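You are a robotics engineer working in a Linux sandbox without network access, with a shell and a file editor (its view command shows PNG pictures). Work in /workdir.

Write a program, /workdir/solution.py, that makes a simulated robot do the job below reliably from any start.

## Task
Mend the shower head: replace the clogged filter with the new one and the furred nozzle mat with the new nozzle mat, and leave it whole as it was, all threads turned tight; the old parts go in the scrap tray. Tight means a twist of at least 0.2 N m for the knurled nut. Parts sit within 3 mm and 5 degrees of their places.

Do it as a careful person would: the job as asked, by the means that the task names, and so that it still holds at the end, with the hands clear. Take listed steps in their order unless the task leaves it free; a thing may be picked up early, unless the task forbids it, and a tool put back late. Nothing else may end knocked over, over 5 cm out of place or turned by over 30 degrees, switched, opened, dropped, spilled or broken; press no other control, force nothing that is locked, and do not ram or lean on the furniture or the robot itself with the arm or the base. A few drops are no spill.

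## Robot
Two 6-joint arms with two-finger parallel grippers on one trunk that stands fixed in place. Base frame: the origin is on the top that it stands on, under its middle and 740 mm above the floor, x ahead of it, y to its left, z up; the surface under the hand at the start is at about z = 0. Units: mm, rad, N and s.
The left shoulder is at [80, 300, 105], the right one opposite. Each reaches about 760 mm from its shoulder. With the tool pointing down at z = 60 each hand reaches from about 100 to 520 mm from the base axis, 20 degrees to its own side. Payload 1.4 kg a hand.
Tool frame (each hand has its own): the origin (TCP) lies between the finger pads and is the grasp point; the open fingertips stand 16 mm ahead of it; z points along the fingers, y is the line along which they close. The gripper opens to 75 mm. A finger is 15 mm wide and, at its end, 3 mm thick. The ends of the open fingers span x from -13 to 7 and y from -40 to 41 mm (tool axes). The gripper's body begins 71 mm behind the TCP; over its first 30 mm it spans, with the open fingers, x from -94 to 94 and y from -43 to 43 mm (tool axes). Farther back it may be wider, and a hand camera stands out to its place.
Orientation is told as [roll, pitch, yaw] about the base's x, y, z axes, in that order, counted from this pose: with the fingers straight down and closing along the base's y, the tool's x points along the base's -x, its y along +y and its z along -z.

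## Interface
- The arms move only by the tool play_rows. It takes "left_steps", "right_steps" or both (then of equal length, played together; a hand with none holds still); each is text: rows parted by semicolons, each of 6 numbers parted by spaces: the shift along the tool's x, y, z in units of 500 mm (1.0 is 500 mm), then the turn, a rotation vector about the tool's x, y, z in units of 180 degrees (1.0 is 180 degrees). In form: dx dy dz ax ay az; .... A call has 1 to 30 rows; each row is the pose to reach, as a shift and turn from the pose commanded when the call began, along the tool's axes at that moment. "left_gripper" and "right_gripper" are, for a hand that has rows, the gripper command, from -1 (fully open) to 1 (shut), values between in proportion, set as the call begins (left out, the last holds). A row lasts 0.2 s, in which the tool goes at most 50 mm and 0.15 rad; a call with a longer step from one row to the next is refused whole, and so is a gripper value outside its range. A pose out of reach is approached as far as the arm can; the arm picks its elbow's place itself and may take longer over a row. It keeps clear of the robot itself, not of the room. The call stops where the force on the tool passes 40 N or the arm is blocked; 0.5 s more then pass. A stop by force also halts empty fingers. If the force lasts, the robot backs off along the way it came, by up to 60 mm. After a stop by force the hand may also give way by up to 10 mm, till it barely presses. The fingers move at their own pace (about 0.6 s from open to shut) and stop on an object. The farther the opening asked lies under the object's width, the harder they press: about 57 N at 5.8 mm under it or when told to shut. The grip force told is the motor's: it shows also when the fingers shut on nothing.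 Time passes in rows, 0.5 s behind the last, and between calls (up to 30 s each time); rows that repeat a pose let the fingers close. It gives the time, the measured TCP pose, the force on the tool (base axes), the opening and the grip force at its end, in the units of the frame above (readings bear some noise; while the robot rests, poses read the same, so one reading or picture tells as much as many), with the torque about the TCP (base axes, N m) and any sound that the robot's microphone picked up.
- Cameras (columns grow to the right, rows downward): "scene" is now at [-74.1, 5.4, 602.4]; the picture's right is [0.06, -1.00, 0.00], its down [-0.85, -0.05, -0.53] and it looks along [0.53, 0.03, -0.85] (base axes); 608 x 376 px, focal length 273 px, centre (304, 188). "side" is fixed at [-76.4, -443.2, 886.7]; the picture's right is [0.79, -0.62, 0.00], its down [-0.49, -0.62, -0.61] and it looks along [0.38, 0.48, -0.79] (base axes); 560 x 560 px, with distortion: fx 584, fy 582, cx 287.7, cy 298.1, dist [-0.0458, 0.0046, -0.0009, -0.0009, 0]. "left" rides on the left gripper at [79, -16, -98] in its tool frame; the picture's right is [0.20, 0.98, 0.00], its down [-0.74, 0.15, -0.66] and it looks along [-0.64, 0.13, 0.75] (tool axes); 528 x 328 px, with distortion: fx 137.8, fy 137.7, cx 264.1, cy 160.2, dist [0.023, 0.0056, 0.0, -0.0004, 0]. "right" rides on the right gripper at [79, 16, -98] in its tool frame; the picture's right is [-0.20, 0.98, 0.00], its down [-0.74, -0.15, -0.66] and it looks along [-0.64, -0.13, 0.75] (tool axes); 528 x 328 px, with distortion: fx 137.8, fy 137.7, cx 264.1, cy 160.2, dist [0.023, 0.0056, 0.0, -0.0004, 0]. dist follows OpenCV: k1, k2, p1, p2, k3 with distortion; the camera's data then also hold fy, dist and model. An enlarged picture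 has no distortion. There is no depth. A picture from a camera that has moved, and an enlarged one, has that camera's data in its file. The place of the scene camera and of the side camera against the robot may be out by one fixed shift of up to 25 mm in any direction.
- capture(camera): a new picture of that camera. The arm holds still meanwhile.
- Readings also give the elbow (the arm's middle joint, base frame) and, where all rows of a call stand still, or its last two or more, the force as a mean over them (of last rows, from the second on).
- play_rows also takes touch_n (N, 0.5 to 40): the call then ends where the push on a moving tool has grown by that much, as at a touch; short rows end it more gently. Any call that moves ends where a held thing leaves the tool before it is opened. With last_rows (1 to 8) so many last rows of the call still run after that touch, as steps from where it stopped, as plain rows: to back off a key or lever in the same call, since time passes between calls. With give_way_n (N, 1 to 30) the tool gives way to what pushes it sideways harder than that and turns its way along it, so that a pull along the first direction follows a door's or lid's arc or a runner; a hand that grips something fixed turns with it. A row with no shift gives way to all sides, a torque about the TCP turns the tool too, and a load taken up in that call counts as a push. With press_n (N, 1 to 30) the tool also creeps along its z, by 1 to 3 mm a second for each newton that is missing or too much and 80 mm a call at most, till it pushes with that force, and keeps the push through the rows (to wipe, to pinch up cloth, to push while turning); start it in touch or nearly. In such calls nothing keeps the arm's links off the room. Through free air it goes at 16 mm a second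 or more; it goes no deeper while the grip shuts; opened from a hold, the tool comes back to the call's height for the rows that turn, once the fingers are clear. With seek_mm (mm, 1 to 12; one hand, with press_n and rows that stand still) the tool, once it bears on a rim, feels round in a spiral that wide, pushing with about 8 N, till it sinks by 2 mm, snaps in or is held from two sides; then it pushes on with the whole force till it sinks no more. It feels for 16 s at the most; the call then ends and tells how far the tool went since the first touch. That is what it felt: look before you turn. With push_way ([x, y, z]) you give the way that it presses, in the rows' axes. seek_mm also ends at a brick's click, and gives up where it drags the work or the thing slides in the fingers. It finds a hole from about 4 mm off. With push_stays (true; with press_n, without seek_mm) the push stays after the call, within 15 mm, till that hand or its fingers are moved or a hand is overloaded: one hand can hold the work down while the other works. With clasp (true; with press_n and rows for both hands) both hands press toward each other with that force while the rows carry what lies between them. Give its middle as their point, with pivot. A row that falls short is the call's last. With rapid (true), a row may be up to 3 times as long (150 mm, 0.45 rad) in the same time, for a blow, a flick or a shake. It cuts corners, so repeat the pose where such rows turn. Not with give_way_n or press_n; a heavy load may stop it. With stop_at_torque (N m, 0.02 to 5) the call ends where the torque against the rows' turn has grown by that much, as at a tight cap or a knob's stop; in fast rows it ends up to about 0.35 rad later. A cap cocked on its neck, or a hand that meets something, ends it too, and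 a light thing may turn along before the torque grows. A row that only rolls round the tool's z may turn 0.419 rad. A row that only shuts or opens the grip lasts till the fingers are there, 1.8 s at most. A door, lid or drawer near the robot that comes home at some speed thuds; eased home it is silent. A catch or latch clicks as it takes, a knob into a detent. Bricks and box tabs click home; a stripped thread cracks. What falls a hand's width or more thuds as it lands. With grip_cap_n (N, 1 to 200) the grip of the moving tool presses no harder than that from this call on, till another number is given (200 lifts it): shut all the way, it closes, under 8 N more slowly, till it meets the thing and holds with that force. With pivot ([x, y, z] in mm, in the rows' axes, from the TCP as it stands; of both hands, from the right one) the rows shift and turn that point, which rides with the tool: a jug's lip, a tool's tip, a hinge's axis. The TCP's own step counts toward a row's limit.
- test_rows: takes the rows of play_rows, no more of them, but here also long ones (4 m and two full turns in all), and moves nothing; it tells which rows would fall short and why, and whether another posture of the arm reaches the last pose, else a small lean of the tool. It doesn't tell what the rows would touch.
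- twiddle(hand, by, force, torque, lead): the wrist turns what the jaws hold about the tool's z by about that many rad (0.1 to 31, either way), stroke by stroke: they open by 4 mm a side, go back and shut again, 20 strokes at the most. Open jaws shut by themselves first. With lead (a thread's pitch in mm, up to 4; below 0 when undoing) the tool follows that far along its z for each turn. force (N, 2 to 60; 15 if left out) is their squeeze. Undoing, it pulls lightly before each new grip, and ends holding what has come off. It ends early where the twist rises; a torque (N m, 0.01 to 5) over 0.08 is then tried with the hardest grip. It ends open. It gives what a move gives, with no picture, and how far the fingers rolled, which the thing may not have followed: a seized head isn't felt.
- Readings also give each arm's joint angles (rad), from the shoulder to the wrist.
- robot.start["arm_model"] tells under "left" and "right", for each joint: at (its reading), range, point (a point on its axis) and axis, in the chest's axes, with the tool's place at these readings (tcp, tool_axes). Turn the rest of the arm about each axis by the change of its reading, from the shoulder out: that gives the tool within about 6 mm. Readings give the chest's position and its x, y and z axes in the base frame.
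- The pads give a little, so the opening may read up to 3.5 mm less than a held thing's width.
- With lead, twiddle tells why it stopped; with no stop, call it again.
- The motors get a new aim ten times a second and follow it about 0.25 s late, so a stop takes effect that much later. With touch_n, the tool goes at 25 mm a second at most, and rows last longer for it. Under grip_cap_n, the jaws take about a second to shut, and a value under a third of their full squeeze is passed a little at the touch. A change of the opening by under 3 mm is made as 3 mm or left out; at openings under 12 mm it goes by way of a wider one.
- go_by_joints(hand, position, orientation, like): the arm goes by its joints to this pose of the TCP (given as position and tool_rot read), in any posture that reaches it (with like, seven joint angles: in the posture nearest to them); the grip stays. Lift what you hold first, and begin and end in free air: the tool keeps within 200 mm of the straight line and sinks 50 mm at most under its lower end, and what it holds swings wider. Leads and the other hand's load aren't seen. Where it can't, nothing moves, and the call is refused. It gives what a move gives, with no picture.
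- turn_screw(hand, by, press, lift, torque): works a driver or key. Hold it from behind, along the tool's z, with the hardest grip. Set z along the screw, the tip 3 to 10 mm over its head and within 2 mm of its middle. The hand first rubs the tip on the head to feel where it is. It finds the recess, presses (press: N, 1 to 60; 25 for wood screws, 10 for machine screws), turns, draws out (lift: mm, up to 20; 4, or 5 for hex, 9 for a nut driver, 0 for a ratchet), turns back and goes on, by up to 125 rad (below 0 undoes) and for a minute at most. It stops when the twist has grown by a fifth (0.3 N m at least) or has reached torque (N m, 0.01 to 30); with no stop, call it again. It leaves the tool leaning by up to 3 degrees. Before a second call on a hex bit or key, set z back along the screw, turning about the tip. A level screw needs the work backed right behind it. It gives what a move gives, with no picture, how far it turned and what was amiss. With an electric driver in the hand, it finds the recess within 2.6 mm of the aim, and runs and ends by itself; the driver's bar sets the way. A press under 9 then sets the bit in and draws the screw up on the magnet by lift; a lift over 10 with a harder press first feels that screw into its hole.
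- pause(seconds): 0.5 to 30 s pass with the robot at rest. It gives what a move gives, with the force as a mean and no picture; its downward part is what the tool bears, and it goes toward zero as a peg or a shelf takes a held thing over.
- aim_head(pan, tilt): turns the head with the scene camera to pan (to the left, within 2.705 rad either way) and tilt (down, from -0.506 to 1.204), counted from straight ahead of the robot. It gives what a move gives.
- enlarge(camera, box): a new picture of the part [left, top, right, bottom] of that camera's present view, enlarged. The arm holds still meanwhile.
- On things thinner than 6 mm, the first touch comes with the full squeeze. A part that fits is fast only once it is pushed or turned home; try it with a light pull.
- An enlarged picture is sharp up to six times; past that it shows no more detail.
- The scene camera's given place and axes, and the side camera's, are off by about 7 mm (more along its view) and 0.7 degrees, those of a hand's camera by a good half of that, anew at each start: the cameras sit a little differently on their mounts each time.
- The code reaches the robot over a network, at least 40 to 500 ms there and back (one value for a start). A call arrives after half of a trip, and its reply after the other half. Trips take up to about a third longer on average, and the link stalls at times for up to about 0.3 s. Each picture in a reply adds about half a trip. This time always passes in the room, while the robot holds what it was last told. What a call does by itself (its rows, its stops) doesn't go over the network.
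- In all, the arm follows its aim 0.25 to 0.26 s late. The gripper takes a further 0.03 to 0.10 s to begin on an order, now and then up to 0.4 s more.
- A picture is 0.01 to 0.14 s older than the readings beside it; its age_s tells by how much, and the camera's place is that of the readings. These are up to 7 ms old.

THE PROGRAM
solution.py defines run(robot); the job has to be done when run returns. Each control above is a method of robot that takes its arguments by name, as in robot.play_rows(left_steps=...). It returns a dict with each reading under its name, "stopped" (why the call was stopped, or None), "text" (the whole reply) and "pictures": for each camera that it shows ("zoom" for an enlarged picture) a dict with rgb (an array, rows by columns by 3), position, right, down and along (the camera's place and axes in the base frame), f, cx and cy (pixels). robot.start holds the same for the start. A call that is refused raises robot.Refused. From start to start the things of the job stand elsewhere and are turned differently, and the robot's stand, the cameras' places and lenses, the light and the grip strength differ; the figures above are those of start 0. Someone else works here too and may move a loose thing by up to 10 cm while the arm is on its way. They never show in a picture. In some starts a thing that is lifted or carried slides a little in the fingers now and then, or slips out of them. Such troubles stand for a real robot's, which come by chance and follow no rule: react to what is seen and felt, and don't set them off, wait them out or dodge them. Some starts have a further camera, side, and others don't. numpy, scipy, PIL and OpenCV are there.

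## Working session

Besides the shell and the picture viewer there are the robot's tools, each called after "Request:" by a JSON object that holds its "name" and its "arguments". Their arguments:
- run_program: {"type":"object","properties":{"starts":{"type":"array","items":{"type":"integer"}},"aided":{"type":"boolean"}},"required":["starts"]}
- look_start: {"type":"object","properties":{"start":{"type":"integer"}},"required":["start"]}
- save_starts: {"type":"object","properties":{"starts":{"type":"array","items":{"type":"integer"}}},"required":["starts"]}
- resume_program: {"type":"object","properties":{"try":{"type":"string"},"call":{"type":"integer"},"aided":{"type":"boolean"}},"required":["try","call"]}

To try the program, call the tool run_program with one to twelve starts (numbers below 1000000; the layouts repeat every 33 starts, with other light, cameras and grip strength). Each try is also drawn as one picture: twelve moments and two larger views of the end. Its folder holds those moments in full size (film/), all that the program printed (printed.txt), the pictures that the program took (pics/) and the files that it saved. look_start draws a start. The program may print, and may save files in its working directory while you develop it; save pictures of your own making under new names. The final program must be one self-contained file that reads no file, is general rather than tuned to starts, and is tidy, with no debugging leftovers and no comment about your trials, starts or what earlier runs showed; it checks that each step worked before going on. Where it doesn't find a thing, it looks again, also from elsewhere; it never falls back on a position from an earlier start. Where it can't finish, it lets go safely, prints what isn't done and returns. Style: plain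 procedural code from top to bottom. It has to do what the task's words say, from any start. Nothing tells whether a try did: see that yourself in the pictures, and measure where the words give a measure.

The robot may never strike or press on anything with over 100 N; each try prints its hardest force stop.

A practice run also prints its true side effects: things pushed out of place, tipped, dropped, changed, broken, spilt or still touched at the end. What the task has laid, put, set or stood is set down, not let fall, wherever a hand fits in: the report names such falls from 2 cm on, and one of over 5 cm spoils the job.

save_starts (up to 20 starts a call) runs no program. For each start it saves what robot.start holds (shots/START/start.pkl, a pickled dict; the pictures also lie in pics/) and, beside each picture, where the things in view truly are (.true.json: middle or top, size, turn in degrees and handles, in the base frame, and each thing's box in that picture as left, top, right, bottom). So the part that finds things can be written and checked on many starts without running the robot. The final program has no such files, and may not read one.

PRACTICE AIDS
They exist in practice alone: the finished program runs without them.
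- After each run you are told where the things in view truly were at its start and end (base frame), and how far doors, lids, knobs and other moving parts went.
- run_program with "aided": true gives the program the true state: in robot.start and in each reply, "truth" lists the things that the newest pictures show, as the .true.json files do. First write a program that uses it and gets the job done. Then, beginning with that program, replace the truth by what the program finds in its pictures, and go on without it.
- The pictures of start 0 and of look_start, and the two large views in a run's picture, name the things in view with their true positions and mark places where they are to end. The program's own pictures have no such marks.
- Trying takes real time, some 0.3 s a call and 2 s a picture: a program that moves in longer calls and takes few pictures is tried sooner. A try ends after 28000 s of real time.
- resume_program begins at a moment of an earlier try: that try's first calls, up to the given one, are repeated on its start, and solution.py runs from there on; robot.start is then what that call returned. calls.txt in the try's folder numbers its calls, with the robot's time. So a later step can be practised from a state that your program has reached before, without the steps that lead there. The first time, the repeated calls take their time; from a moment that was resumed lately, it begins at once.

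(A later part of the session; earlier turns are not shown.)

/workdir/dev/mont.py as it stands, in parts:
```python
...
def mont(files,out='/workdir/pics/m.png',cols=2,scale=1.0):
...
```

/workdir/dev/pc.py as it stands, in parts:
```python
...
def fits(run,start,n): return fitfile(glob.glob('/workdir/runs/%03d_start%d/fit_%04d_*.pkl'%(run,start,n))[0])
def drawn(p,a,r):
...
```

```bash
cd /workdir; sed -n '401,$p' dev/p3_job.py; cat dev/ed.py dev/lg.py dev/pc.py; ls
```

```text
            mounted = name in job["stack"]
            if not mounted and name not in job["places"]:
                find(job, [name])
            place = job["places"]["head" if mounted else name]
            taker = arm if polar(arm, place)[0] < REACH - 20 * mounted else nearest_arm(job, place)
            (take_off if mounted else pick_up)(job, taker, name)
        if taker is arm:
            return
        set_aside(job, taker, [arm])
    raise Trouble("the %s cannot be handed over" % name)


def scrap(job, arm):
    """Lay the held part on the tray's floor, the mat toward one end and the filter at the other."""
    name, settled = arm["held"], False
    make_way(job, arm)
    for _ in range(6):
        tray = job["tray"]
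        ways = ring(np.array([1, -1]), 0, tray["yaw"])
        if name == "old mat":
            job["filter end"] = min(ways, key=lambda way: abs(polar(arm, tray["place"] + 64 * way)[0] - 300))
        way = max(ways, key=lambda way: way @ job["filter end"])
        place = tray["place"] + (-21 if name == "old mat" else 63) * way + TRAY_FLOOR * UP
        if settled:
            job["places"][name] = lay_down(arm, place, hand_twist(arm))
            return
        travel(job, arm, place, best_twist(job, arm, name, place))
        check_grip(arm)
        seen = fit_tray(hand_picture(arm), tray["place"] * [1, 1, 0], 260, np.arange(-16, 17, 4))
        if seen is None:
            find(job, ["tray"])
        else:
            job["tray"], settled = seen, apart(seen["place"], tray["place"]) < 8
    raise Trouble("the tray does not stay in one place")


# ---------------------------------------------------------------- the stud and its thread

def search_pattern(step):
    """Offsets to try in turn round a hole's expected place."""
    return np.r_[np.zeros((2, 3)), ring(step, 0, np.arange(6) * np.pi / 3), ring(2 * step, 0, np.arange(12) * np.pi / 6)]


def mounting_twist(job, arm):
    """The twist at which the held part has the turn that the shower head's parts had."""
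    usual, period = WORK_TWIST * arm["side"], {"mat": np.pi / 3, "frame": 2 * np.pi / 3}.get(kind_of(arm["held"]))
    if period is None:
        return usual
    twist = usual + wrapped(job["spokes"] - arm["spin"] - polar(arm, stand_place(job, arm, usual))[1] - usual, period)
    return twist - arm["side"] * period * (abs(twist) > 1.9)


def mount(job, arm):
    """Thread the held part onto the stud and lower it to its seat."""
    name = arm["held"]
    kind = kind_of(name)
    mouth = STUD_TOP - HOLE_HEIGHT[kind]
    go_to_stand(job, arm, mounting_twist(job, arm))
    for count, offset in enumerate(search_pattern(1.5)):
        if count % 4 < 2:
            check_grip(arm)
        twist = mounting_twist(job, arm)
        foot = stand_place(job, arm, twist) + offset
        settle(arm, foot + (mouth + 5) * UP, twist)
        if sink(arm, foot + (mouth + 5) * UP, twist, foot[2] + mouth - 5) < foot[2] + mouth - 4:
            break
        glide(arm, foot + (mouth + 6) * UP, twist)
    else:
        set_aside(job, arm)
        check_stand(job, arm)
        raise Trouble("the %s does not go onto the stud" % name)
    seat = np.r_[tip_place(arm)[:2], foot[2] + SEAT[kind]]
    for offset in search_pattern(1.5)[1:]:
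        glide(arm, seat + offset + 7 * UP, twist, 2)
        play(arm, shaken(arm["joints"], 4))
        if sink(arm, seat + offset + 7 * UP, twist, seat[2] - 6) < seat[2] + 2.2:
            break
    job["stack"].append(name)
    let_go(arm, name)
    check_stand(job, arm)


def roll(job, arm, twists, heights, opening=None, offset=0.0):
    """Turn the hand about the stud from one twist and height to another."""
    count = int(abs(twists[1] - twists[0]) / 0.14) + 2
    twists = np.linspace(*twists, count)
    places = [stand_place(job, arm, twist) + offset + height * UP for twist, height in zip(twists, np.linspace(*heights, count))]
    play(arm, along(arm, places, twists), opening)


def grip_nut(job, arm, twist, raised):
    """Take a new grip on the nut, which stands so far over its seat; gives the height of the grip."""
    height = SEAT["nut"] + GRIP_HEIGHT["nut"] + raised
    set_fingers(arm, 50)
    roll(job, arm, (hand_twist(arm), twist), (tip_place(arm)[2] - stand_place(job, arm, twist)[2], height))
    for _ in range(3):
        settle(arm, stand_place(job, arm, twist) + height * UP, twist, 1.2)
        set_fingers(arm, 0)
        if holds(arm, "nut"):
            return height
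        height += 2 if reading(arm, "opening") > GRIP_WIDTH["nut"] else -3
        set_fingers(arm, 50)
    raise Trouble("the fingers do not get the nut")


def comes_off(arm):
    """Pull lightly on the nut; the hand stays up if the nut follows."""
    start, twist, joints = tip_place(arm), hand_twist(arm), arm["joints"]
    glide(arm, start + 8 * UP, twist, 3)
    if tip_place(arm)[2] - start[2] > 4 and holds(arm, "nut"):
        return True
    play(arm, [joints] * 2)
    return False


def unscrew(job, arm):
    """Undo the nut stroke by stroke till it comes off; gives the twist at which it did."""
    lead = PITCH * STROKE / np.pi
    for stroke in range(30):
        height = grip_nut(job, arm, -STROKE, min(0.9 * lead * stroke, 7))
        roll(job, arm, (-STROKE, STROKE), (height, height + lead))
        if comes_off(arm):
            return STROKE
    raise Trouble("the nut does not come off")


def start_nut(job, arm):
    """Set the held nut on the stud and turn it till its thread has taken."""
    go_to_stand(job, arm, STROKE)
    for offset in search_pattern(2.0)[1:]:
        foot = stand_place(job, arm, STROKE) + offset
        glide(arm, foot + (STUD_TOP + 8) * UP, STROKE)
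        settle(arm, foot + (STUD_TOP + 5) * UP, STROKE)
        height = sink(arm, foot + (STUD_TOP + 5) * UP, STROKE, foot[2] + SEAT["nut"]) - foot[2]
        roll(job, arm, (STROKE, -STROKE), (height - 4, height - 5), offset=offset)
        roll(job, arm, (-STROKE, -STROKE), (height - 5, height - 1), offset=offset)
        if not comes_off(arm):
            job["stack"].append("nut")
            let_go(arm, "nut")
            return
    raise Trouble("the nut's thread does not take")


def tighten(job, arm):
    """Run the nut down till it has stood against the full grip in two strokes running."""
    lead, torques = PITCH * STROKE / np.pi, []
    for stroke in range(24):
        raised = max(0, 6.5 - lead * stroke)
        height = grip_nut(job, arm, STROKE, raised)
        roll(job, arm, (STROKE, -STROKE), (height, height - min(lead, raised)))
        torques.append(reading(arm, "ft_torque")[2])
        if stroke > 12 and min(torques[-2:]) > np.median(torques[:10]) + 0.15:
            let_go(arm, "nut")
            return
    raise Trouble("the nut does not come tight")


# ---------------------------------------------------------------- the job

def recover(job):
    """Take stock of both hands after a step has failed."""
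    for arm in job["arms"]:
        name = arm["held"]
        if name and not holds(arm, name):
            if name not in job["stack"]:
                job["places"][name] = tip_place(arm) * [1, 1, 0]
            note_held(arm, None)


def move_part(job, name, put):
    """Bring one part to where it belongs, trying again after a mishap."""
    job["false leads"] = []
    for attempt in range(8):
        arm = nearest_arm(job, job["places"]["head"])
        if put is scrap and polar(arm, job["tray"]["place"])[0] > REACH - 20:
            arm = nearest_arm(job, job["tray"]["place"])
        try:
            fetch(job, arm, name)
            put(job, arm)
            return
        except Trouble:
            if attempt == 7:
                raise
            recover(job)


def prepare(job):
    """Clear the view, calibrate the hands' cameras and find the things of the job."""
    for arm in job["arms"]:
        start = tip_place(arm)
        glide(arm, np.r_[start[:2], max(start[2], 135)], hand_twist(arm))
        glide(arm, np.r_[arm["foot"], 150] + ring(195, 0, 0.2 * arm["side"]), 0.0, 30)
        calibrate_camera(arm)
        glide(arm, tip_place(arm), 0.0)
        arm["parked"] = True
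    find(job, ["head"])
    arm = nearest_arm(job, job["places"]["head"])
    learn_stand(job, arm, [0.0, -STROKE * arm["side"], STROKE * arm["side"]])
    job["scene shift"] = (stand_place(job, arm) - job["places"]["head"]) * [1, 1, 0]
    job["places"]["head"] = job["places"]["head"] + job["scene shift"]
    job["bare"][:] = job["tall"][:] = False
    find(job, ["tray", "new mat", "new filter"])
    map_table(job)
    return arm


def run(robot):
    job = {"robot": robot, "arms": [make_arm(robot, "left"), make_arm(robot, "right")],
           "stack": ["old filter", "old mat", "frame", "nut"], "places": {}, "false leads": [],
           "scene shift": np.zeros(3), "bare": np.zeros(TABLE.shape[:2], bool), "tall": np.zeros(TABLE.shape[:2], bool)}
    try:
        arm = prepare(job)
        move_part(job, "nut", set_aside)
        move_part(job, "frame", set_aside)
        move_part(job, "old mat", scrap)
        move_part(job, "old filter", scrap)
        check_stand(job, arm)
        move_part(job, "new filter", mount)
        move_part(job, "new mat", mount)
        move_part(job, "frame", mount)
        move_part(job, "nut", start_nut)
        tighten(job, arm)
        check_stand(job, arm)
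    except Trouble as trouble:
        print("Not done:", trouble)
    for arm in job["arms"]:
        park(job, arm)
import re
def sub(f,a,b,n=1):
    s=open('/workdir/dev/'+f).read(); assert s.count(a)>=1,('missing',f,a[:60]); assert n==0 or s.count(a)==n,('count',s.count(a),a[:60]); open('/workdir/dev/'+f,'w').write(s.replace(a,b))
def fn(f,name,new):
    s=open('/workdir/dev/'+f).read(); m=re.search(r'^def %s\(.*?(?=\n\n\n|\n*\Z)'%name,s,re.S|re.M); assert m,name
    open('/workdir/dev/'+f,'w').write(s[:m.start()]+new.strip('\n')+s[m.end():] if new else s[:m.start()]+s[m.end()+3:])
M,V,J='p1_motion.py','p2_vision.py','p3_job.py'
import sys,re,glob
# lg.py RUN START from to [regex] [-v regex]
run,start,lo,hi=map(int,sys.argv[1:5]); inc=sys.argv[5] if len(sys.argv)>5 else '.'; exc=sys.argv[6] if len(sys.argv)>6 else 'best_twist|level_by|check_stand|move_part|lens_shift|frame_yaw'
L=[l for l in open('/workdir/runs/%03d_start%d/dbg.txt'%(run,start)) if l[0].isdigit() and lo<=int(l.split()[0])<=hi and re.search(inc,l) and not re.search(exc,l)]
for i,l in enumerate(L):
    if 'TRUTH' in l and i+1<len(L) and 'TRUTH' in L[i+1] and l.split('[')[0].split()[1:]==L[i+1].split('[')[0].split()[1:] and inc!='TRUTH': continue
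    l=re.sub(r'\s+',' ',l).replace('[ ','[').replace(' ]',']').replace('fit_part pic ','').replace('TRUTH','T'); l=re.sub(r'(\d)\.(?=[ \]])',r'\1',l)
    print(l[:150])
import pickle,glob,sys,numpy as np,cv2
from mont import mont
def calls(run,start):
    f=open('/workdir/runs/%03d_start%d/log.pkl'%(run,start),'rb'); L=[]
    while 1:
        try: L.append(pickle.load(f))
        except EOFError: return L
def fitfile(f):
    p,a,r=pickle.load(open(f,'rb')); p['rgb']=cv2.imdecode(p['rgb'],1); return p,a,r
def fits(run,start,n): return fitfile(glob.glob('/workdir/runs/%03d_start%d/fit_%04d_*.pkl'%(run,start,n))[0])
def drawn(p,a,r):
    import S
    im=p['rgb'].copy()
    if r and 'axes' in r:
        for rad,h in S.CIRCLES[a[0]]:
            for u in S.project(p,r['place']+S.ring(rad,h,np.arange(0,6.28,.12))@r['axes'].T): cv2.circle(im,u.round().astype(int).tolist(),0,(0,255,0),2)
    elif r:
        for u in S.project(p,r['place']+np.array([[x,y,25] for x in(-100,100) for y in (-80,80)])@S.turn(r['yaw']*S.UP).T): cv2.circle(im,u.round().astype(int).tolist(),3,(0,255,0),-1)
    return im
if __name__=='__main__':
    run,start,cols=map(int,sys.argv[1:4]); L=[]
    for a in sys.argv[5:]:
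        if ':' in a: start,a=a.split(':'); start=int(start)
        try: L.append(drawn(*fits(run,start,int(a))))
        except IndexError: L+=glob.glob('/workdir/runs/%03d_start%d/pics/%03d_*.png'%(run,start,int(a)))
    mont(L,cols=cols,scale=float(sys.argv[4]))
dev
pics
runs
shots
solution.py
start0
```

```bash
cd /workdir/dev; ls ../runs | tail -20; python3 lg.py 17 53 0 140 '.' 'best_twist|level_by|check_stand|lens_shift|frame_yaw|settle|roll|TEXT|comes_off' | head -80
```

```text
014_start34
014_start37
014_start44
014_start53
014_start55
014_start62
015_start0
016_start34
016_start36
017_start33
017_start35
017_start37
017_start38
017_start39
017_start44
017_start47
017_start53
017_start59
017_start62
018_start15
1 T new filter [268, -110, 5, -115, 0] 
1 T new nozzle mat [310, 172, 8, -24, 0] 
1 T face frame [202, -52, 89, -96, 0] 
1 T knurled nut [202, -52, 105, -96, 0] 
1 T furred nozzle mat [202, -52, 85, -96, 0] 
1 T scrap tray [245, -288, 13, -115, 0] 
27 find (head) 
28 spot head pic -> [216 -48 0] 
30 head [216 -48 81] 60 20 -> fit[204.8 -56.1 81.9] tilt[-1.1 -0.8] 0.74 
32 head [201.6 -50.6 81.6] 16 8 -> fit[202.6 -49.7 81.4] tilt[0.8 0.2] 0.75 
34 head [201.6 -50.6 81.6] 16 8 -> fit[203.5 -52.5 81.4] tilt[0.6 1] 0.68 
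36 head [201.6 -50.6 81.6] 16 8 -> fit[201.3 -53.8 81.2] tilt[-0.5 0.5] 0.78 
36 find (tray new mat new filter) 
38 fit_tray pic [200 0 0] 700 (-8) -> {0.90 [248 -296 -8] 1.15} 
38 spot new mat pic -> [316 180 0] 
38 spot new filter pic -> [388 -544 0] 
39 move_part nut set_aside 
39 take_off R nut 
42 head [201.6 -53.8 81.4] 12 8 -> fit[201.4 -53.6 81.4] tilt[-0.5 0.4] 0.77 
137 T knurled nut [202, -52, 125, -34, 1] 
137 set_aside R 
138 free_spot nut (R) -> [388 -392 0] 
140 T knurled nut [387, -392, 54, -109, 1] 
140 nut [386.7 -390.9 44] 12 8 -> fit[387.8 -390.9 45.4] tilt[1.7 -0.2] 0.93 
140 check_grip R -> 1.82 tip[0.1 -1.1 17.1] lean[0 0] spin0.0 
```

```bash
cd /workdir/dev; cat lay.py; python3 lay.py | head -40; cat t14.py; cat mont.py
```

```text
import json,glob,numpy as np,pickle
def truth(s):
    th={}
    for f in glob.glob(f'/workdir/shots/{s%33}/pics/*.true.json'):
        for t in json.load(open(f))['things']:
            if 'centre' in t: th[t['name']]=t
    return th
def leafd(th,p):
    L=th.get('shower head leaflet')
    if L is None: return 999
    a=np.radians(L['yaw']); d=np.array(p[:2])-L['centre'][:2]
    u=np.abs([d@[np.cos(a),np.sin(a)],d@[-np.sin(a),np.cos(a)]])-np.array(L['size'][:2])/2
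    return np.linalg.norm(np.maximum(u,0))
if __name__=='__main__':
    print(truth(0)['shower head leaflet'],truth(0)['scrap tray'])
    for s in range(33):
        th=truth(s); o=[]
        for n in ('knurled nut','new filter','new nozzle mat','scrap tray'):
            c=th[n]['centre']; o.append('%4d,%4d L%3d R%3d l%3d'%(c[0],c[1],np.hypot(c[0]-60,c[1]-300),np.hypot(c[0]-60,c[1]+300),leafd(th,c)))
        print('%2d'%s,'|'.join(o))
    m=pickle.load(open('../shots/0/start.pkl','rb'))['arm_model']['right']; print(m)
{'name': 'shower head leaflet', 'centre': [619.0, 89.0, 133.0], 'size': [420.0, 193.0, 265.0], 'yaw': -94.0, 'tilt': 0, 'foot_top_z': [0.0, 265.0], 'box': [-65, 127, 257, 365]} {'name': 'scrap tray', 'centre': [300.0, -274.0, 13.0], 'size': [200.0, 160.0, 25.0], 'yaw': -117.0, 'tilt': 0, 'foot_top_z': [0.0, 25.0]}
 0  283, -13 L384 R363 l231| 228, 116 L249 R448 l295| 418, 229 L364 R638 l113| 300,-274 L622 R241 l262
 1  293, -29 L403 R357 l132| 152,  23 L291 R335 l266| 190, 147 L200 R465 l240| 238,-202 L532 R203 l204
 2  113,-116 L419 R191 l999|   8,-127 L430 R180 l999| 330,-205 L572 R286 l999| 223, 102 L256 R433 l999
 3  251, -65 L411 R302 l193| 135, -82 L389 R230 l300| 223, 136 L231 R465 l272| 252,-285 L615 R192 l161
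 4  278,  64 L321 R424 l213| 151, 172 L157 R480 l357| 290, 336 L232 R676 l248| 242,-193 L525 R211 l244
 5  278,-110 L464 R289 l247| 228, 147 L227 R477 l318| 144,  12 L300 R323 l385| 345,-370 L728 R293 l171
 6  297,  16 L369 R395 l221| 422,  22 L456 R484 l 96| 327, 231 L275 R594 l203| 261,-227 L564 R213 l253
 7  256, -42 L394 R324 l243| 118, -54 L358 R252 l380| 120, 123 L186 R427 l382| 326,-253 L613 R270 l170
 8  186,  10 L316 R334 l999| 118,-111 L415 R197 l999| 304,-139 L502 R292 l999| 307, 192 L269 R550 l999
 9  258,  36 L330 R390 l261| 353,  89 L361 R487 l162| 376, 342 L318 R715 l166| 299,-191 L546 R262 l240
10  272, -69 L425 R313 l161| 100, -22 L324 R280 l339| 159, 171 L162 R481 l318| 271,-295 L631 R211 l155
11  356,-222 L600 R306 l123| 210,-159 L482 R205 l187| 187,  -6 L331 R320 l215| 496,-408 L831 R449 l195
12  348,-181 L560 R311 l226| 137,-117 L424 R198 l356| 224, -27 L365 R318 l232| 474,-342 L763 R416 l261
13  347,-217 L591 R298 l130| 244, -75 L417 R290 l 97| 251,-330 L658 R193 l278| 477,-463 L869 R447 l225
14  272,-103 L455 R289 l253| 154, 211 L129 R519 l424| 317,  47 L360 R431 l235| 382,-270 L654 R323 l121
15  298,-171 L527 R270 l250| 380,-105 L516 R374 l158| 184,  72 L259 R392 l327| 236,-403 L724 R203 l351
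16  289, -63 L429 R329 l140| 245,  47 L313 R393 l192| 425, 269 L366 R676 l200| 272,-328 L662 R213 l139
17  301,-123 L486 R299 l212| 189,-124 L443 R218 l304| 170,  49 L274 R365 l230| 466,-351 L767 R409 l208
18  274,  81 L306 R436 l165|  78,  92 L208 R392 l359| 279, 286 L219 R625 l139| 239,-162 L495 R226 l245
19  298, -37 L412 R354 l273| 195,  -9 L337 R320 l374| 391, 135 L369 R546 l171| 233,-220 L548 R190 l347
20  202, -52 L379 R285 l235| 268,-110 L459 R281 l159| 310, 172 L280 R534 l176| 245,-288 L616 R185 l162
21  266, -64 L418 R313 l233| 101,   6 L296 R308 l404| 226, 204 L191 R530 l301| 249,-347 L674 R194 l309
22  125,-123 L427 R188 l999| 302,-113 L478 R305 l999| 227,-367 L687 R179 l999| 226, 109 L253 R441 l999
23  273,  61 L320 R419 l261| 166, 106 L221 R419 l367| 404, 181 L364 R591 l128| 229,-147 L477 R227 l312
24  256,-111 L455 R272 l237| 376, 149 L350 R549 l141| 196, 201 L168 R519 l327| 249,-347 L674 R194 l238
25  298, -70 L439 R330 l174| 181, -35 L356 R291 l292| 286, 146 L273 R499 l194| 302,-292 L639 R242 l203
26  260,  41 L327 R395 l214| 385, -31 L463 R421 l 80| 229, 228 L183 R554 l271| 295,-233 L582 R244 l165
27  291,  54 L337 R422 l128| 188,  34 L295 R357 l233| 262, 196 L227 R535 l134| 256,-129 L471 R260 l191
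28  297,-150 L508 R280 l127| 223,-303 L624 R163 l281| 108, 139 L168 R441 l129| 456,-365 L773 R401 l172
29  273,  -7 L373 R362 l268| 416, 163 L381 R584 l125| 211, 146 L215 R470 l330| 349,-237 L609 R295 l192
30  250, -47 L395 R316 l196| 128,  16 L292 R323 l319| 288, 171 L261 R523 l163| 261,-260 L594 R204 l181
31  260,  44 L324 R397 l249|  65, 148 L152 R448 l458| 295, 255 L239 R602 l248| 290,-158 L512 R270 l223
32  251, -43 L392 R320 l236| 377, 231 L324 R618 l230| 225, 162 L215 R490 l309| 240,-323 L648 R181 l189
{'at': [0.00663, 0.46286, 0.0, 1.28561, 1.42192, 1.56539, 0.00681], 'range': [[-2.58309, 3.01942], [-1.53589, 2.05949], [0.0, 0.0], [0.03491, 3.05433], [-1.53589, 1.53589], [0.03491, 3.10669], [-2.05949, 2.05949]], 'point': [[60.0, -300.0, -40.9], [80.0, -299.8, 0.0], [80.0, -299.8, 0.0], [197.9, -299.1, 236.3], [449.6, -297.4, 252.0], [487.0, -297.2, 176.9], [446.5, -297.3, 142.8]], 'axis': [[0.0, 0.0, 1.0], [-0.0066, 1.0, 0.0], [0.0, 0.0, 0.0], [-0.0066, 1.0, 0.0], [-0.0066, 1.0, 0.0], [-0.9996, -0.0066, 0.0288], [-0.0289, 0.0051, -0.9996]], 'slides': [False, False, False, False, False, False, False], 'tcp': [398.7, -296.6, 13.1], 'tool_axes': [[-0.9996, 0.0002, 0.0289], [0.0003, 1.0, 0.0051], [-0.0289, 0.0051, -0.9996]]}
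from S import *
import json
from PIL import Image
from mont import mont
def pic(run,start,n,cam='zoom'):
    f='/workdir/runs/%03d_start%d/pics/%03d_%s'%(run,start,n,cam); d=json.load(open(f+'.json')); d['rgb']=np.array(Image.open(f+'.png').convert('RGB')); return prepared(d)
if __name__=='__main__':
  L=[]
  for n in (222,250):
    p=pic(16,34,n); t=p['tones'].reshape(-1,3); c=p['tones']-np.median(t[(t[:,1]>.3)&(t[:,2]>-.25)],0)
    L+=[p['rgb'],(np.dstack([is_red(c),is_wood(c),0*is_red(c)])*255).astype(np.uint8)]
  mont(L,cols=4,scale=.7)
import sys,glob
from PIL import Image, ImageDraw
def mont(files,out='/workdir/pics/m.png',cols=2,scale=1.0):
    ims=[]
    for f in files:
        i=Image.open(f).convert('RGB') if isinstance(f,str) else Image.fromarray(f)
        if scale!=1: i=i.resize((int(i.width*scale),int(i.height*scale)),Image.LANCZOS)
        if isinstance(f,str): ImageDraw.Draw(i).text((3,3),f.split('/')[-1],fill=(255,255,0))
        ims.append(i)
    w=max(i.width for i in ims); h=max(i.height for i in ims)
    W=Image.new('RGB',(w*cols,h*((len(ims)+cols-1)//cols)))
    for k,i in enumerate(ims): W.paste(i,((k%cols)*w,(k//cols)*h))
    W.save(out)
if __name__=='__main__':
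    run=glob.glob('/workdir/runs/%03d_*'%int(sys.argv[1]))[0]
    cols=int(sys.argv[2]); scale=float(sys.argv[3]); fs=[]
    for a in sys.argv[4:]:
        if '-' in a:
            lo,hi=map(int,a.split('-'))
            fs+=[f for f in sorted(glob.glob(run+'/pics/*.png')) if lo<=int(f.split('/')[-1].split('_')[0])<=hi]
        else: fs+=sorted(glob.glob(run+'/pics/%03d_*.png'%int(a)))
    mont(fs,cols=cols,scale=scale)
```

```bash
cd /workdir/dev; python3 lg.py 17 53 255 900 '.' 'best_twist|level_by|check_stand|lens_shift|frame_yaw|settle|roll|TEXT|comes_off' | head -70; ls ../runs/017_start53/pics | tr '\n' ' '
```

```text
256 filter [270.6 -115.9 1.7] 25 20 -> fit[275.7 -114.6 -9.3] tilt[7.3 0] 0.40 
256 pick_up R new filter TROUBLE the new filter is not where it was thought to be 
256 recover 
256 find (new filter) 
258 spot new filter pic -> 
259 spot new filter pic -> 
260 spot new filter pic -> 
261 spot new filter pic -> 
262 spot new filter pic -> 
263 spot new filter pic -> 
265 spot new filter pic -> 
267 spot new filter pic -> 
269 spot new filter pic -> 
272 spot new filter pic -> 
273 spot new filter pic -> 
275 spot new filter pic -> 
276 spot new filter pic -> 
278 spot new filter pic -> 
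279 spot new filter pic -> 
281 spot new filter pic -> 
282 spot new filter pic -> 
285 spot new filter pic -> 
286 spot new filter pic -> 
288 spot new filter pic -> 
289 spot new filter pic -> [390 -570 0] 
289 pick_up R new filter 
292 filter [390 -570 0] 60 20 -> fit[443.5 -530 27.6] tilt[-0.9 -1.9] 0.08 
292 pick_up R new filter TROUBLE the new filter is not where it was thought to be 
292 recover 
292 find (new filter) 
294 spot new filter pic -> 
295 spot new filter pic -> 
296 spot new filter pic -> 
297 spot new filter pic -> 
298 spot new filter pic -> 
299 spot new filter pic -> 
301 spot new filter pic -> 
303 spot new filter pic -> 
305 spot new filter pic -> 
308 spot new filter pic -> 
309 spot new filter pic -> 
311 spot new filter pic -> 
312 spot new filter pic -> 
314 spot new filter pic -> 
315 spot new filter pic -> 
317 spot new filter pic -> 
318 spot new filter pic -> 
321 spot new filter pic -> 
322 spot new filter pic -> 
324 spot new filter pic -> 
325 spot new filter pic -> 
327 spot new filter pic -> 
328 spot new filter pic -> 
330 spot new filter pic -> 
331 spot new filter pic -> 
335 spot new filter pic -> [394 -508 0] 
335 pick_up R new filter 
336 T knurled nut [462, -357, 8, -133, 0] 
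338 filter [394 -508 0] 60 20 -> fit[406.8 -452.9 59.5] tilt[-0 0.3] 0.04 
338 pick_up R new filter TROUBLE the new filter is not where it was thought to be 
338 recover 
338 find (new filter) 
340 spot new filter pic -> 
341 spot new filter pic -> 
342 spot new filter pic -> 
343 spot new filter pic -> 
344 spot new filter pic -> 
345 spot new filter pic -> 
347 spot new filter pic -> 
349 spot new filter pic -> 
000_left.json 000_left.png 000_right.json 000_right.png 000_scene.json 000_scene.png 000_side.json 000_side.png 006_zoom.json 006_zoom.png 008_zoom.json 008_zoom.png 010_zoom.json 010_zoom.png 014_zoom.json 014_zoom.png 016_zoom.json 016_zoom.png 018_zoom.json 018_zoom.png 026_zoom.json 026_zoom.png 028_zoom.json 028_zoom.png 030_zoom.json 030_zoom.png 032_scene.json 032_scene.png 035_zoom.json 035_zoom.png 037_zoom.json 037_zoom.png 040_zoom.json 040_zoom.png 043_zoom.json 043_zoom.png 046_scene.json 046_scene.png 047_scene.json 047_scene.png 051_zoom.json 051_zoom.png 170_scene.json 170_scene.png 172_zoom.json 172_zoom.png 188_zoom.json 188_zoom.png 197_scene.json 197_scene.png 200_zoom.json 200_zoom.png 216_zoom.json 216_zoom.png 227_zoom.json 227_zoom.png 228_zoom.json 228_zoom.png 231_zoom.json 231_zoom.png 232_zoom.json 232_zoom.png 234_zoom.json 234_zoom.png 235_zoom.json 235_zoom.png 251_zoom.json 251_zoom.png 259_zoom.json 259_zoom.png 260_zoom.json 260_zoom.png 277_zoom.json 277_zoom.png 282_zoom.json 282_zoom.png 284_scene.json 284_scene.png 285_zoom.json 285_zoom.png 286_zoom.json 286_zoom.png 287_zoom.json 287_zoom.png 288_zoom.json 288_zoom.png 289_zoom.json 289_zoom.png 291_zoom.json 291_zoom.png 294_zoom.json 294_zoom.png 296_zoom.json 296_zoom.png 298_scene.json 298_scene.png 299_zoom.json 299_zoom.png 300_zoom.json 300_zoom.png 301_zoom.json 301_zoom.png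 302_zoom.json 302_zoom.png 303_zoom.json 303_zoom.png 305_zoom.json 305_zoom.png 307_zoom.json 307_zoom.png 309_zoom.json 309_zoom.png 312_zoom.json 312_zoom.png 313_scene.json 313_scene.png 315_zoom.json 315_zoom.png 316_scene.json 316_scene.png 318_zoom.json 318_zoom.png 319_scene.json 319_scene.png 321_zoom.json 321_zoom.png 322_scene.json 322_scene.png 325_zoom.json 325_zoom.png 326_scene.json 326_scene.png 328_zoom.json 328_zoom.png 329_scene.json 329_scene.png 332_zoom.json 332_zoom.png 334_scene.json 334_scene.png 335_zoom.json 335_zoom.png 336_zoom.json 336_zoom.png 337_zoom.json 337_zoom.png 338_zoom.json 338_zoom.png 339_zoom.json 339_zoom.png 341_zoom.json 341_zoom.png 343_zoom.json 343_zoom.png 345_zoom.json 345_zoom.png 348_zoom.json 348_zoom.png 349_scene.json 349_scene.png 351_zoom.json 351_zoom.png 352_scene.json 352_scene.png 354_zoom.json 354_zoom.png 355_scene.json 355_scene.png 357_zoom.json 357_zoom.png 358_scene.json 358_scene.png 361_zoom.json 361_zoom.png 362_scene.json 362_scene.png 364_zoom.json 364_zoom.png 365_scene.json 365_scene.png 367_zoom.json 367_zoom.png 368_scene.json 368_scene.png 370_zoom.json 370_zoom.png 371_scene.json 371_scene.png 374_scene.json 374_scene.png 378_zoom.json 378_zoom.png 380_scene.json 380_scene.png 381_zoom.json 381_zoom.png 382_zoom.json 382_zoom.png 383_zoom.json 383_zoom.png 384_zoom.json 384_zoom.png 385_zoom.json 385_zoom.png 387_zoom.json 387_zoom.png 389_zoom.json 389_zoom.png 391_zoom.json 391_zoom.png 394_zoom.json 394_zoom.png 395_scene.json 395_scene.png 397_zoom.json 397_zoom.png 398_scene.json 398_scene.png 400_zoom.json 400_zoom.png 401_scene.json 401_scene.png 403_zoom.json 403_zoom.png 404_scene.json 404_scene.png 407_zoom.json 407_zoom.png 408_scene.json 408_scene.png 410_zoom.json 410_zoom.png 411_scene.json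 411_scene.png 413_zoom.json 413_zoom.png 414_scene.json 414_scene.png 416_zoom.json 416_zoom.png 417_scene.json 417_scene.png 420_scene.json 420_scene.png 423_scene.json 423_scene.png 425_scene.json 425_scene.png 426_zoom.json 426_zoom.png 427_zoom.json 427_zoom.png 428_zoom.json 428_zoom.png 429_zoom.json 429_zoom.png 430_zoom.json 430_zoom.png 432_zoom.json 432_zoom.png 434_zoom.json 434_zoom.png 436_zoom.json 436_zoom.png 439_zoom.json 439_zoom.png 440_scene.json 440_scene.png 442_zoom.json 442_zoom.png 443_scene.json 443_scene.png 445_zoom.json 445_zoom.png 446_scene.json 446_scene.png 448_zoom.json 448_zoom.png 449_scene.json 449_scene.png 452_zoom.json 452_zoom.png 453_scene.json 453_scene.png 455_zoom.json 455_zoom.png 456_scene.json 456_scene.png 458_zoom.json 458_zoom.png 459_scene.json 459_scene.png 461_zoom.json 461_zoom.png 462_scene.json 462_scene.png 465_scene.json 465_scene.png 468_scene.json 468_scene.png 470_scene.json 470_scene.png 471_zoom.json 471_zoom.png 472_zoom.json 472_zoom.png 473_zoom.json 473_zoom.png 474_zoom.json 474_zoom.png 475_zoom.json 475_zoom.png 477_zoom.json 477_zoom.png 479_zoom.json 479_zoom.png 481_zoom.json 481_zoom.png 484_zoom.json 484_zoom.png 485_scene.json 485_scene.png 487_zoom.json 487_zoom.png 488_scene.json 488_scene.png 490_zoom.json 490_zoom.png 491_scene.json 491_scene.png 493_zoom.json 493_zoom.png 494_scene.json 494_scene.png 497_zoom.json 497_zoom.png 498_scene.json 498_scene.png 500_zoom.json 500_zoom.png 501_scene.json 501_scene.png 503_zoom.json 503_zoom.png 504_scene.json 504_scene.png 506_zoom.json 506_zoom.png 507_scene.json 507_scene.png 510_scene.json 510_scene.png 513_scene.json 513_scene.png 515_scene.json 515_scene.png 516_zoom.json 516_zoom.png 517_zoom.json 517_zoom.png 518_zoom.json 518_zoom.png 519_zoom.json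 519_zoom.png 520_zoom.json 520_zoom.png 522_zoom.json 522_zoom.png 524_zoom.json 524_zoom.png 526_zoom.json 526_zoom.png 529_zoom.json 529_zoom.png 530_scene.json 530_scene.png 532_zoom.json 532_zoom.png 533_scene.json 533_scene.png 535_zoom.json 535_zoom.png 536_scene.json 536_scene.png 538_zoom.json 538_zoom.png 539_scene.json 539_scene.png 542_zoom.json 542_zoom.png 543_scene.json 543_scene.png 545_zoom.json 545_zoom.png 546_scene.json 546_scene.png 548_zoom.json 548_zoom.png 549_scene.json 549_scene.png 551_zoom.json 551_zoom.png 552_scene.json 552_scene.png 555_scene.json 555_scene.png 558_scene.json 558_scene.png 
```

```bash
cd /workdir/dev; python3 lg.py 17 53 200 257 '.' 'level_by|check_stand|lens_shift|frame_yaw|settle|roll|TEXT|comes_off|pic -> $' | tail -32; cat > /tmp/a.py <<'E'
import sys; sys.path.insert(0,'/workdir/dev')
from pc import *
d='/workdir/runs/017_start53/pics/'
mont([d+'298_scene.png',d+'305_zoom.png',d+'307_zoom.png',drawn(*fits(17,53,256))],cols=2,scale=.8)
E
python3 /tmp/a.py
```

```text
219 T clogged filter [202, -53, 122, -95, 0] 
219 scrap R 
219 best_twist R old filter [269.6 -226.4 4] -> -1.90 
220 T clogged filter [272, -229, 59, -176, 1] 
221 filter [271 -226.5 52.3] 12 8 -> fit[270.5 -227.3 50.8] tilt[0.9 0.4] 0.64 
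221 check_grip R -> 1.83 tip[-0.3 -0.5 19.5] lean[0 0] spin177.6 
222 fit_tray pic [244 -284 0] 260 arr -> {0.91 [244 -284 0] 1.15} 
231 T clogged filter [272, -228, 10, -175, 1] 
233 sink R [269.6 -226.4 22] -1.89 -26.00 -> 1.71 at[270.1 -226.3 1.8] F[2 -2 0] Tz0.04 o42.7 g53 
234 T clogged filter [272, -228, 9, -175, 0] 
238 bowl [200.6 -53.3 68.5] 12 8 -> fit[200.7 -53.4 68.5] tilt[-0.5 0.7] 0.88 
238 move_part new filter mount 
238 pick_up R new filter 
238 best_twist R new filter [388 -544 0] -> -1.20 
242 filter [388 -544 0] 60 20 -> fit[446 -602.4 -4.4] tilt[-1.9 1.4] 0.08 
242 pick_up R new filter TROUBLE the new filter is not where it was thought to be 
242 recover 
242 find (new filter) 
244 spot new filter pic -> 
245 spot new filter pic -> 
246 spot new filter pic -> 
247 spot new filter pic -> 
248 spot new filter pic -> 
249 spot new filter pic -> 
251 spot new filter pic -> [272 -112 0] 
251 pick_up R new filter 
251 best_twist R new filter [272 -112 0] -> -0.90 
254 filter [272 -112 0] 60 20 -> fit[264.6 -111.2 2.7] tilt[1.9 2.1] 0.81 
256 filter [270.6 -115.9 1.7] 25 20 -> fit[275.7 -114.6 -9.3] tilt[7.3 0] 0.40 
256 pick_up R new filter TROUBLE the new filter is not where it was thought to be 
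256 recover 
256 find (new filter) 
```

View /workdir/pics/m.png

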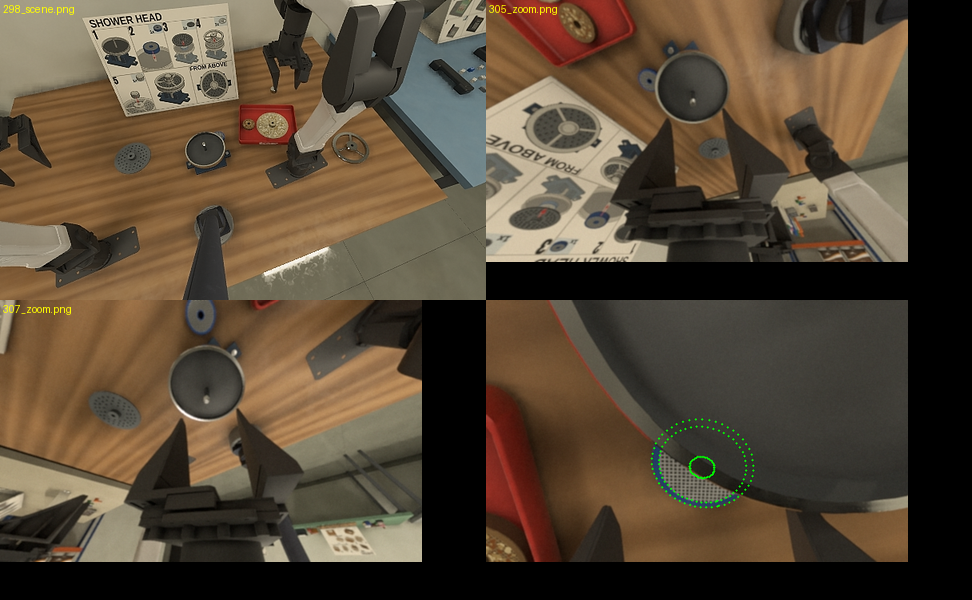

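```bash
cd /workdir/dev; python3 lg.py 17 37 225 275 '.' 'check_stand|lens_shift|frame_yaw|roll|TEXT|comes_off|pic -> $' | head -40
```

```text
225 T clogged filter [253, -132, 9, -1, 0] 
229 bowl [291.5 68.6 67] 12 8 -> fit[291.1 68.1 67.2] tilt[0.2 0.5] 0.78 
229 move_part new filter mount 
229 pick_up L new filter 
229 best_twist L new filter [168 180 0] -> 1.20 
232 filter [168 180 0] 60 20 -> fit[162.4 176.8 1.2] tilt[0.3 1.5] 0.92 
232 level_by L fit[162.4 176.8 1.2] tilt[0.3 1.5] 0.92 0.50 -> [166.8 175.6 0.6] [-3.7 1.7] 
234 T new filter [190, 112, 5, 101, 0] 
234 filter [166.8 175.6 0.6] 25 20 -> fit[152.3 166.8 66.5] tilt[0.1 -1.6] 0.09 
234 pick_up L new filter TROUBLE the new filter is not where it was thought to be 
234 recover 
234 find (new filter) 
236 spot new filter pic -> [208 118 0] 
236 pick_up L new filter 
236 best_twist L new filter [208 118 0] -> 0.40 
239 filter [208 118 0] 60 20 -> fit[208.4 114 1.2] tilt[-0.1 0.1] 0.96 
239 level_by L fit[208.4 114 1.2] tilt[-0.1 0.1] 0.96 0.50 -> [208.6 114.4 1.2] [-3.6 1.8] 
241 filter [208.6 114.4 1.2] 25 20 -> fit[208.1 112.9 -0.3] tilt[0 0.2] 0.86 
241 level_by L fit[208.1 112.9 -0.3] tilt[0 0.2] 0.86 0.50 -> [208.7 112.7 -0.4] [-3.7 1.9] 
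247 STOPPED stopped in row 3 (left hand): the force on the tool passed its limit at 41 N (the readings are from after the stop); the commanded pose is
247 settle L [208.7 112.7 1.6] 0.40 1.00 TROUBLE the left arm was stopped: stopped in row 3 (left hand): the force on the tool passed its limit at 41 
247 recover 
247 pick_up L new filter 
247 best_twist L new filter [208.7 112.7 -0] -> 0.40 
250 filter [208.7 112.7 -0] 60 20 -> fit[210.3 115.1 1.7] tilt[0.4 0.7] 0.96 
250 level_by L fit[210.3 115.1 1.7] tilt[0.4 0.7] 0.96 0.50 -> [212.6 113.7 1.4] [-4.2 2] 
252 filter [212.6 113.7 1.4] 25 20 -> fit[211.7 112.1 -1.1] tilt[-0.1 -0.5] 0.91 
252 level_by L fit[211.7 112.1 -1.1] tilt[-0.1 -0.5] 0.91 0.50 -> [210.7 112.3 -1] [-4 1.9] 
257 STOPPED stopped in row 3 (left hand): the force on the tool passed its limit at 42 N (the readings are from after the stop); the commanded pose is
257 settle L [210.7 112.3 1] 0.40 1.00 TROUBLE the left arm was stopped: stopped in row 3 (left hand): the force on the tool passed its limit at 42 N 
257 recover 
257 pick_up L new filter 
257 best_twist L new filter [210.7 112.3 -0] -> 0.40 
260 filter [210.7 112.3 -0] 60 20 -> fit[211.3 114 1.7] tilt[-0.2 0.5] 0.95 
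260 level_by L fit[211.3 114 1.7] tilt[-0.2 0.5] 0.95 0.50 -> [212.6 114.4 1.6] [-4.1 2.1] 
262 filter [212.6 114.4 1.6] 25 20 -> fit[211.3 112.5 -0.9] tilt[0 -0.3] 0.87 
262 level_by L fit[211.3 112.5 -0.9] tilt[0 -0.3] 0.87 0.50 -> [210.6 112.5 -0.7] [-4 2] 
267 STOPPED stopped in row 7 (left hand): the force on the tool passed its limit at 41 N (the readings are from after the stop); the commanded pose is
267 settle L [210.6 112.5 1.3] 0.40 1.00 TROUBLE the left arm was stopped: stopped in row 7 (left hand): the force on the tool passed its limit at 41 
267 recover 
```

```bash
cd /workdir/dev; for s in 33 39; do echo == $s; python3 lg.py 17 $s 0 900 'TROUBLE|move_part|tighten|STOPPED|mount|take_off' 'xxx' | head -40; done
```

```text
== 33
32 move_part nut set_aside 
32 take_off R nut 
144 move_part frame set_aside 
144 take_off R frame 
168 move_part old mat scrap 
168 take_off R old mat 
194 move_part old filter scrap 
194 take_off R old filter 
224 move_part new filter mount 
239 mount R 
283 move_part new mat mount 
326 mount R 
345 move_part frame mount 
357 mount R 
570 mount R TROUBLE the frame does not go onto the stud 
583 mount R 
616 move_part nut start_nut 
658 tighten R 
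730 STOPPED stopped in row 15 (right hand): the held thing left the tool; the commanded pose is now the measured one 
730 roll R (1.50 -1.50) (99.50 99.50) TROUBLE the right arm was stopped: stopped in row 15 (right hand): the held thing left the tool; the commanded p
== 39
46 move_part nut set_aside 
46 take_off L nut 
158 move_part frame set_aside 
158 take_off L frame 
182 move_part old mat scrap 
182 take_off R old mat 
217 move_part old filter scrap 
217 take_off R old filter 
246 move_part new filter mount 
250 pick_up R new filter TROUBLE the new filter is not where it was thought to be 
267 mount L 
288 move_part new mat mount 
300 mount L 
329 move_part frame mount 
343 mount L 
549 move_part nut start_nut 
577 tighten L 
648 STOPPED stopped in row 16 (left hand): the held thing left the tool; the commanded pose is now the measured one 
648 roll L (1.50 -1.50) (99.50 99.50) TROUBLE the left arm was stopped: stopped in row 16 (left hand): the held thing left the tool; the commanded pos
```

```bash
cd /workdir/dev; python3 lg.py 17 33 340 420 '.' 'check_stand|lens_shift|frame_yaw|roll|TEXT|comes_off|pic -> $|best_tw' | head -50; echo; python3 lg.py 17 33 565 616 '.' 'check_stand|lens_shift|frame_yaw|roll|TEXT|comes_off|pic -> $|best_tw' | head -40
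```

```text
340 sink R [269.6 -13.2 89] -0.90 75.99 -> 82.18 at[269.3 -12.7 82.1] F[-2 -2 -1] Tz0.00 o22.3 g56 
341 T new nozzle mat [283, -14, 86, 150, 0] 
345 mat [269.8 -12.8 81.9] 12 8 -> fit[268.9 -12.8 83.1] tilt[0.1 0.9] 0.64 
345 move_part frame mount 
345 pick_up R frame 
348 frame [164.6 -132.2 0] 60 20 -> fit[164.9 -133.8 2.4] tilt[-0.1 0.5] 0.72 
348 level_by R fit[164.9 -133.8 2.4] tilt[-0.1 0.5] 0.72 1.00 -> [167.8 -132.7 2.1] [2.3 -1.5] 
350 frame [167.8 -132.7 2.1] 25 20 -> fit[166.7 -131.8 1.9] tilt[-0.2 -0] 0.74 
350 level_by R fit[166.7 -131.8 1.9] tilt[-0.2 -0] 0.74 1.00 -> [166.7 -130.9 2] [2.2 -1.6] 
354 settle R [166.7 -130.9 10.5] -1.20 1.00 -> at[167.3 -130.3 11.8] F[1 0 0] Tz0.03 o54.1 g0 
355 T face frame [175, -132, 8, -80, 0] 
355 grasp R frame [166.7 -130.9 2] -1.20 -> at[167.5 -130.5 11.7] F[1 1 0] Tz-0.01 o32.7 g57 
356 T face frame [174, -133, 28, -80, 0] 
357 frame [166.1 -131.8 23.7] 12 8 -> fit[163.3 -131.5 22.7] tilt[-0.3 0.3] 0.72 
357 check_grip R -> 2.95 tip[3.2 -0.3 25.5] lean[0.3 0.1] spin22.1 
357 mount R 
358 T face frame [281, -14, 131, -90, 1] 
359 frame [267.5 -13.6 126.2] 12 8 -> fit[267.8 -13.2 126.5] tilt[0.1 -0.1] 0.70 
359 check_grip R -> 0.65 tip[3.1 0.2 25.2] lean[0.1 0.2] spin22.0 
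361 T face frame [280, -14, 109, -90, 0] 
361 settle R [269 -12.8 105.5] -1.33 -> at[268.7 -12.7 104.8] F[0 1 0] Tz0.04 o32.7 g57 
365 T face frame [281, -14, 103, -90, 1] 
366 sink R [269 -12.8 105.5] -1.33 95.51 -> 98.69 at[268.3 -13.1 98.5] F[-4 -4 -3] Tz-0.03 o32.7 g57 
367 T face frame [281, -14, 109, -90, 1] 
368 frame [268.7 -13 104.8] 12 8 -> fit[268.6 -13.1 104.7] tilt[0.1 -0.2] 0.76 
368 check_grip R -> 0.19 tip[3.2 0.1 25.3] lean[0.3 0.2] spin22.3 
369 T face frame [281, -14, 109, -90, 0] 
369 settle R [269 -12.8 105.5] -1.33 -> at[268.7 -12.8 105.1] F[1 0 0] Tz0.03 o32.7 g57 
372 T face frame [281, -14, 103, -90, 1] 
374 sink R [269 -12.8 105.5] -1.33 95.51 -> 98.46 at[268.1 -12.4 98.9] F[0 -1 -1] Tz0.02 o32.7 g57 
377 T face frame [283, -15, 109, -91, 0] 
377 settle R [270.5 -12.8 105.5] -1.33 -> at[270.4 -13.2 104.5] F[-0 -1 -1] Tz0.01 o32.7 g57 
380 T face frame [283, -15, 103, -91, 0] 
382 sink R [270.5 -12.8 105.5] -1.33 95.51 -> 98.51 at[270.2 -13.3 98.7] F[-2 -1 -0] Tz-0.03 o32.7 g57 
386 T face frame [282, -13, 110, -91, 0] 
386 settle R [269.8 -11.5 105.5] -1.33 -> at[269.8 -12 106.3] F[0 -0 -0] Tz0.02 o32.7 g57 
391 T face frame [282, -13, 101, -91, 0] 
392 sink R [269.8 -11.5 105.5] -1.33 95.51 -> 96.61 at[269.6 -11.2 96.8] F[-1 -1 -2] Tz-0.01 o32.7 g58 
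393 T face frame [283, -12, 110, -91, 1] 
394 frame [270.2 -10.9 105.9] 12 8 -> fit[269.7 -10.7 106.1] tilt[0.2 0] 0.74 
394 check_grip R -> 0.60 tip[3.8 0 25] lean[0.4 0.3] spin22.3 
398 T face frame [280, -12, 111, -90, 1] 
398 settle R [268.3 -11.5 105.5] -1.33 -> at[268.4 -11.5 107.2] F[4 4 1] Tz-0.03 o32.7 g57 
402 T face frame [280, -13, 103, -90, 1] 
403 sink R [268.3 -11.5 105.5] -1.33 95.51 -> 98.90 at[267.4 -12.3 99.5] F[-3 -4 -3] Tz-0.01 o32.7 g57 
404 T face frame [281, -12, 111, -90, 1] 
405 frame [268.1 -11.2 107.4] 12 8 -> fit[268.1 -11.5 107.4] tilt[0.4 -0.1] 0.74 
405 check_grip R -> 0.33 tip[3.6 -0.3 25] lean[0.2 0.2] spin21.9 
409 T face frame [281, -14, 110, -90, 1] 
409 settle R [267.5 -12.8 105.5] -1.32 -> at[268.9 -13.2 105.7] F[3 4 1] Tz0.01 o32.7 g57 

565 sink R [160 -128 18] -1.30 -30.00 -> 2.98 at[158.9 -126.6 3.3] F[1 0 -0] Tz0.00 o32.7 g57 
566 T face frame [172, -127, 8, -83, 0] 
570 mat [268.9 -12.8 83.1] 12 8 -> fit[269.2 -13.2 83.6] tilt[0.2 0.9] 0.62 
570 mount R TROUBLE the frame does not go onto the stud 
570 recover 
570 pick_up R frame 
573 frame [158.9 -126.6 0] 60 20 -> fit[159.4 -127.9 2.4] tilt[-0.2 0.5] 0.73 
573 level_by R fit[159.4 -127.9 2.4] tilt[-0.2 0.5] 0.73 1.00 -> [162.3 -126.4 2.1] [2.3 -1.5] 
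575 frame [162.3 -126.4 2.1] 25 20 -> fit[162.2 -126.4 2.2] tilt[-0 0.1] 0.74 
575 level_by R fit[162.2 -126.4 2.2] tilt[-0 0.1] 0.74 1.00 -> [162.5 -126.3 2.2] [2.2 -1.4] 
580 settle R [162.5 -126.3 10.7] -1.20 1.00 -> at[163 -125.7 10.4] F[1 2 0] Tz-0.02 o53.6 g0 
581 T face frame [170, -127, 8, -78, 0] 
581 grasp R frame [162.5 -126.3 2.2] -1.20 -> at[162.6 -125.8 10.3] F[0 -0 1] Tz-0.02 o32.7 g56 
582 T face frame [169, -128, 30, -78, 0] 
583 frame [161.5 -127.7 23.8] 12 8 -> fit[159.1 -127.3 24.2] tilt[-0.3 -0.1] 0.72 
583 check_grip R -> 2.43 tip[2.9 -0 24.1] lean[0.2 -0.3] spin21.2 
583 mount R 
584 T face frame [280, -13, 129, -90, 1] 
585 frame [267 -12.8 124.4] 12 8 -> fit[267.2 -13 124.6] tilt[0 -0.2] 0.68 
585 check_grip R -> 0.32 tip[2.7 -0.1 23.9] lean[0.2 -0.2] spin21.3 
589 T face frame [281, -15, 111, -90, 0] 
589 settle R [269.3 -13.2 106.1] -1.31 -> at[268.4 -13 107.1] F[2 3 1] Tz0.05 o32.7 g57 
593 T face frame [281, -15, 103, -90, 1] 
594 sink R [269.3 -13.2 106.1] -1.31 96.08 -> 98.85 at[268.8 -14.3 99] F[-2 -0 -2] Tz0.00 o32.7 g57 
595 T face frame [282, -14, 113, -90, 1] 
596 frame [269.8 -13.9 109] 12 8 -> fit[269.2 -14.2 108.9] tilt[0.2 -0.3] 0.72 
596 check_grip R -> 0.65 tip[3.1 -0.6 24] lean[0.3 -0.2] spin21.4 
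600 T face frame [282, -15, 110, -90, 0] 
600 settle R [269.3 -13.2 106.1] -1.31 -> at[268.9 -13.6 106.2] F[2 1 0] Tz0.03 o32.7 g57 
604 T face frame [283, -14, 100, -90, 0] 
604 sink R [269.3 -13.2 106.1] -1.31 96.08 -> 95.55 at[269.5 -13.2 95.5] F[1 2 0] Tz-0.01 o32.7 g57 
605 T face frame [283, -14, 98, -90, 0] 
606 T new nozzle mat [283, -13, 86, 150, 0] 
611 T face frame [282, -14, 94, -90, 1] 
611 sink R [269.5 -13.2 93.6] -1.31 80.58 -> 88.46 at[269.3 -12.8 89] F[-1 -1 -2] Tz0.02 o32.7 g57 
612 T new nozzle mat [283, -13, 85, 150, 0] 
612 T face frame [283, -13, 89, -90, 0] 
616 frame [269.2 -13.2 86.6] 12 8 -> fit[269.9 -12 85.1] tilt[0.2 0.4] 0.77 
616 move_part nut start_nut 
616 pick_up R nut 
```

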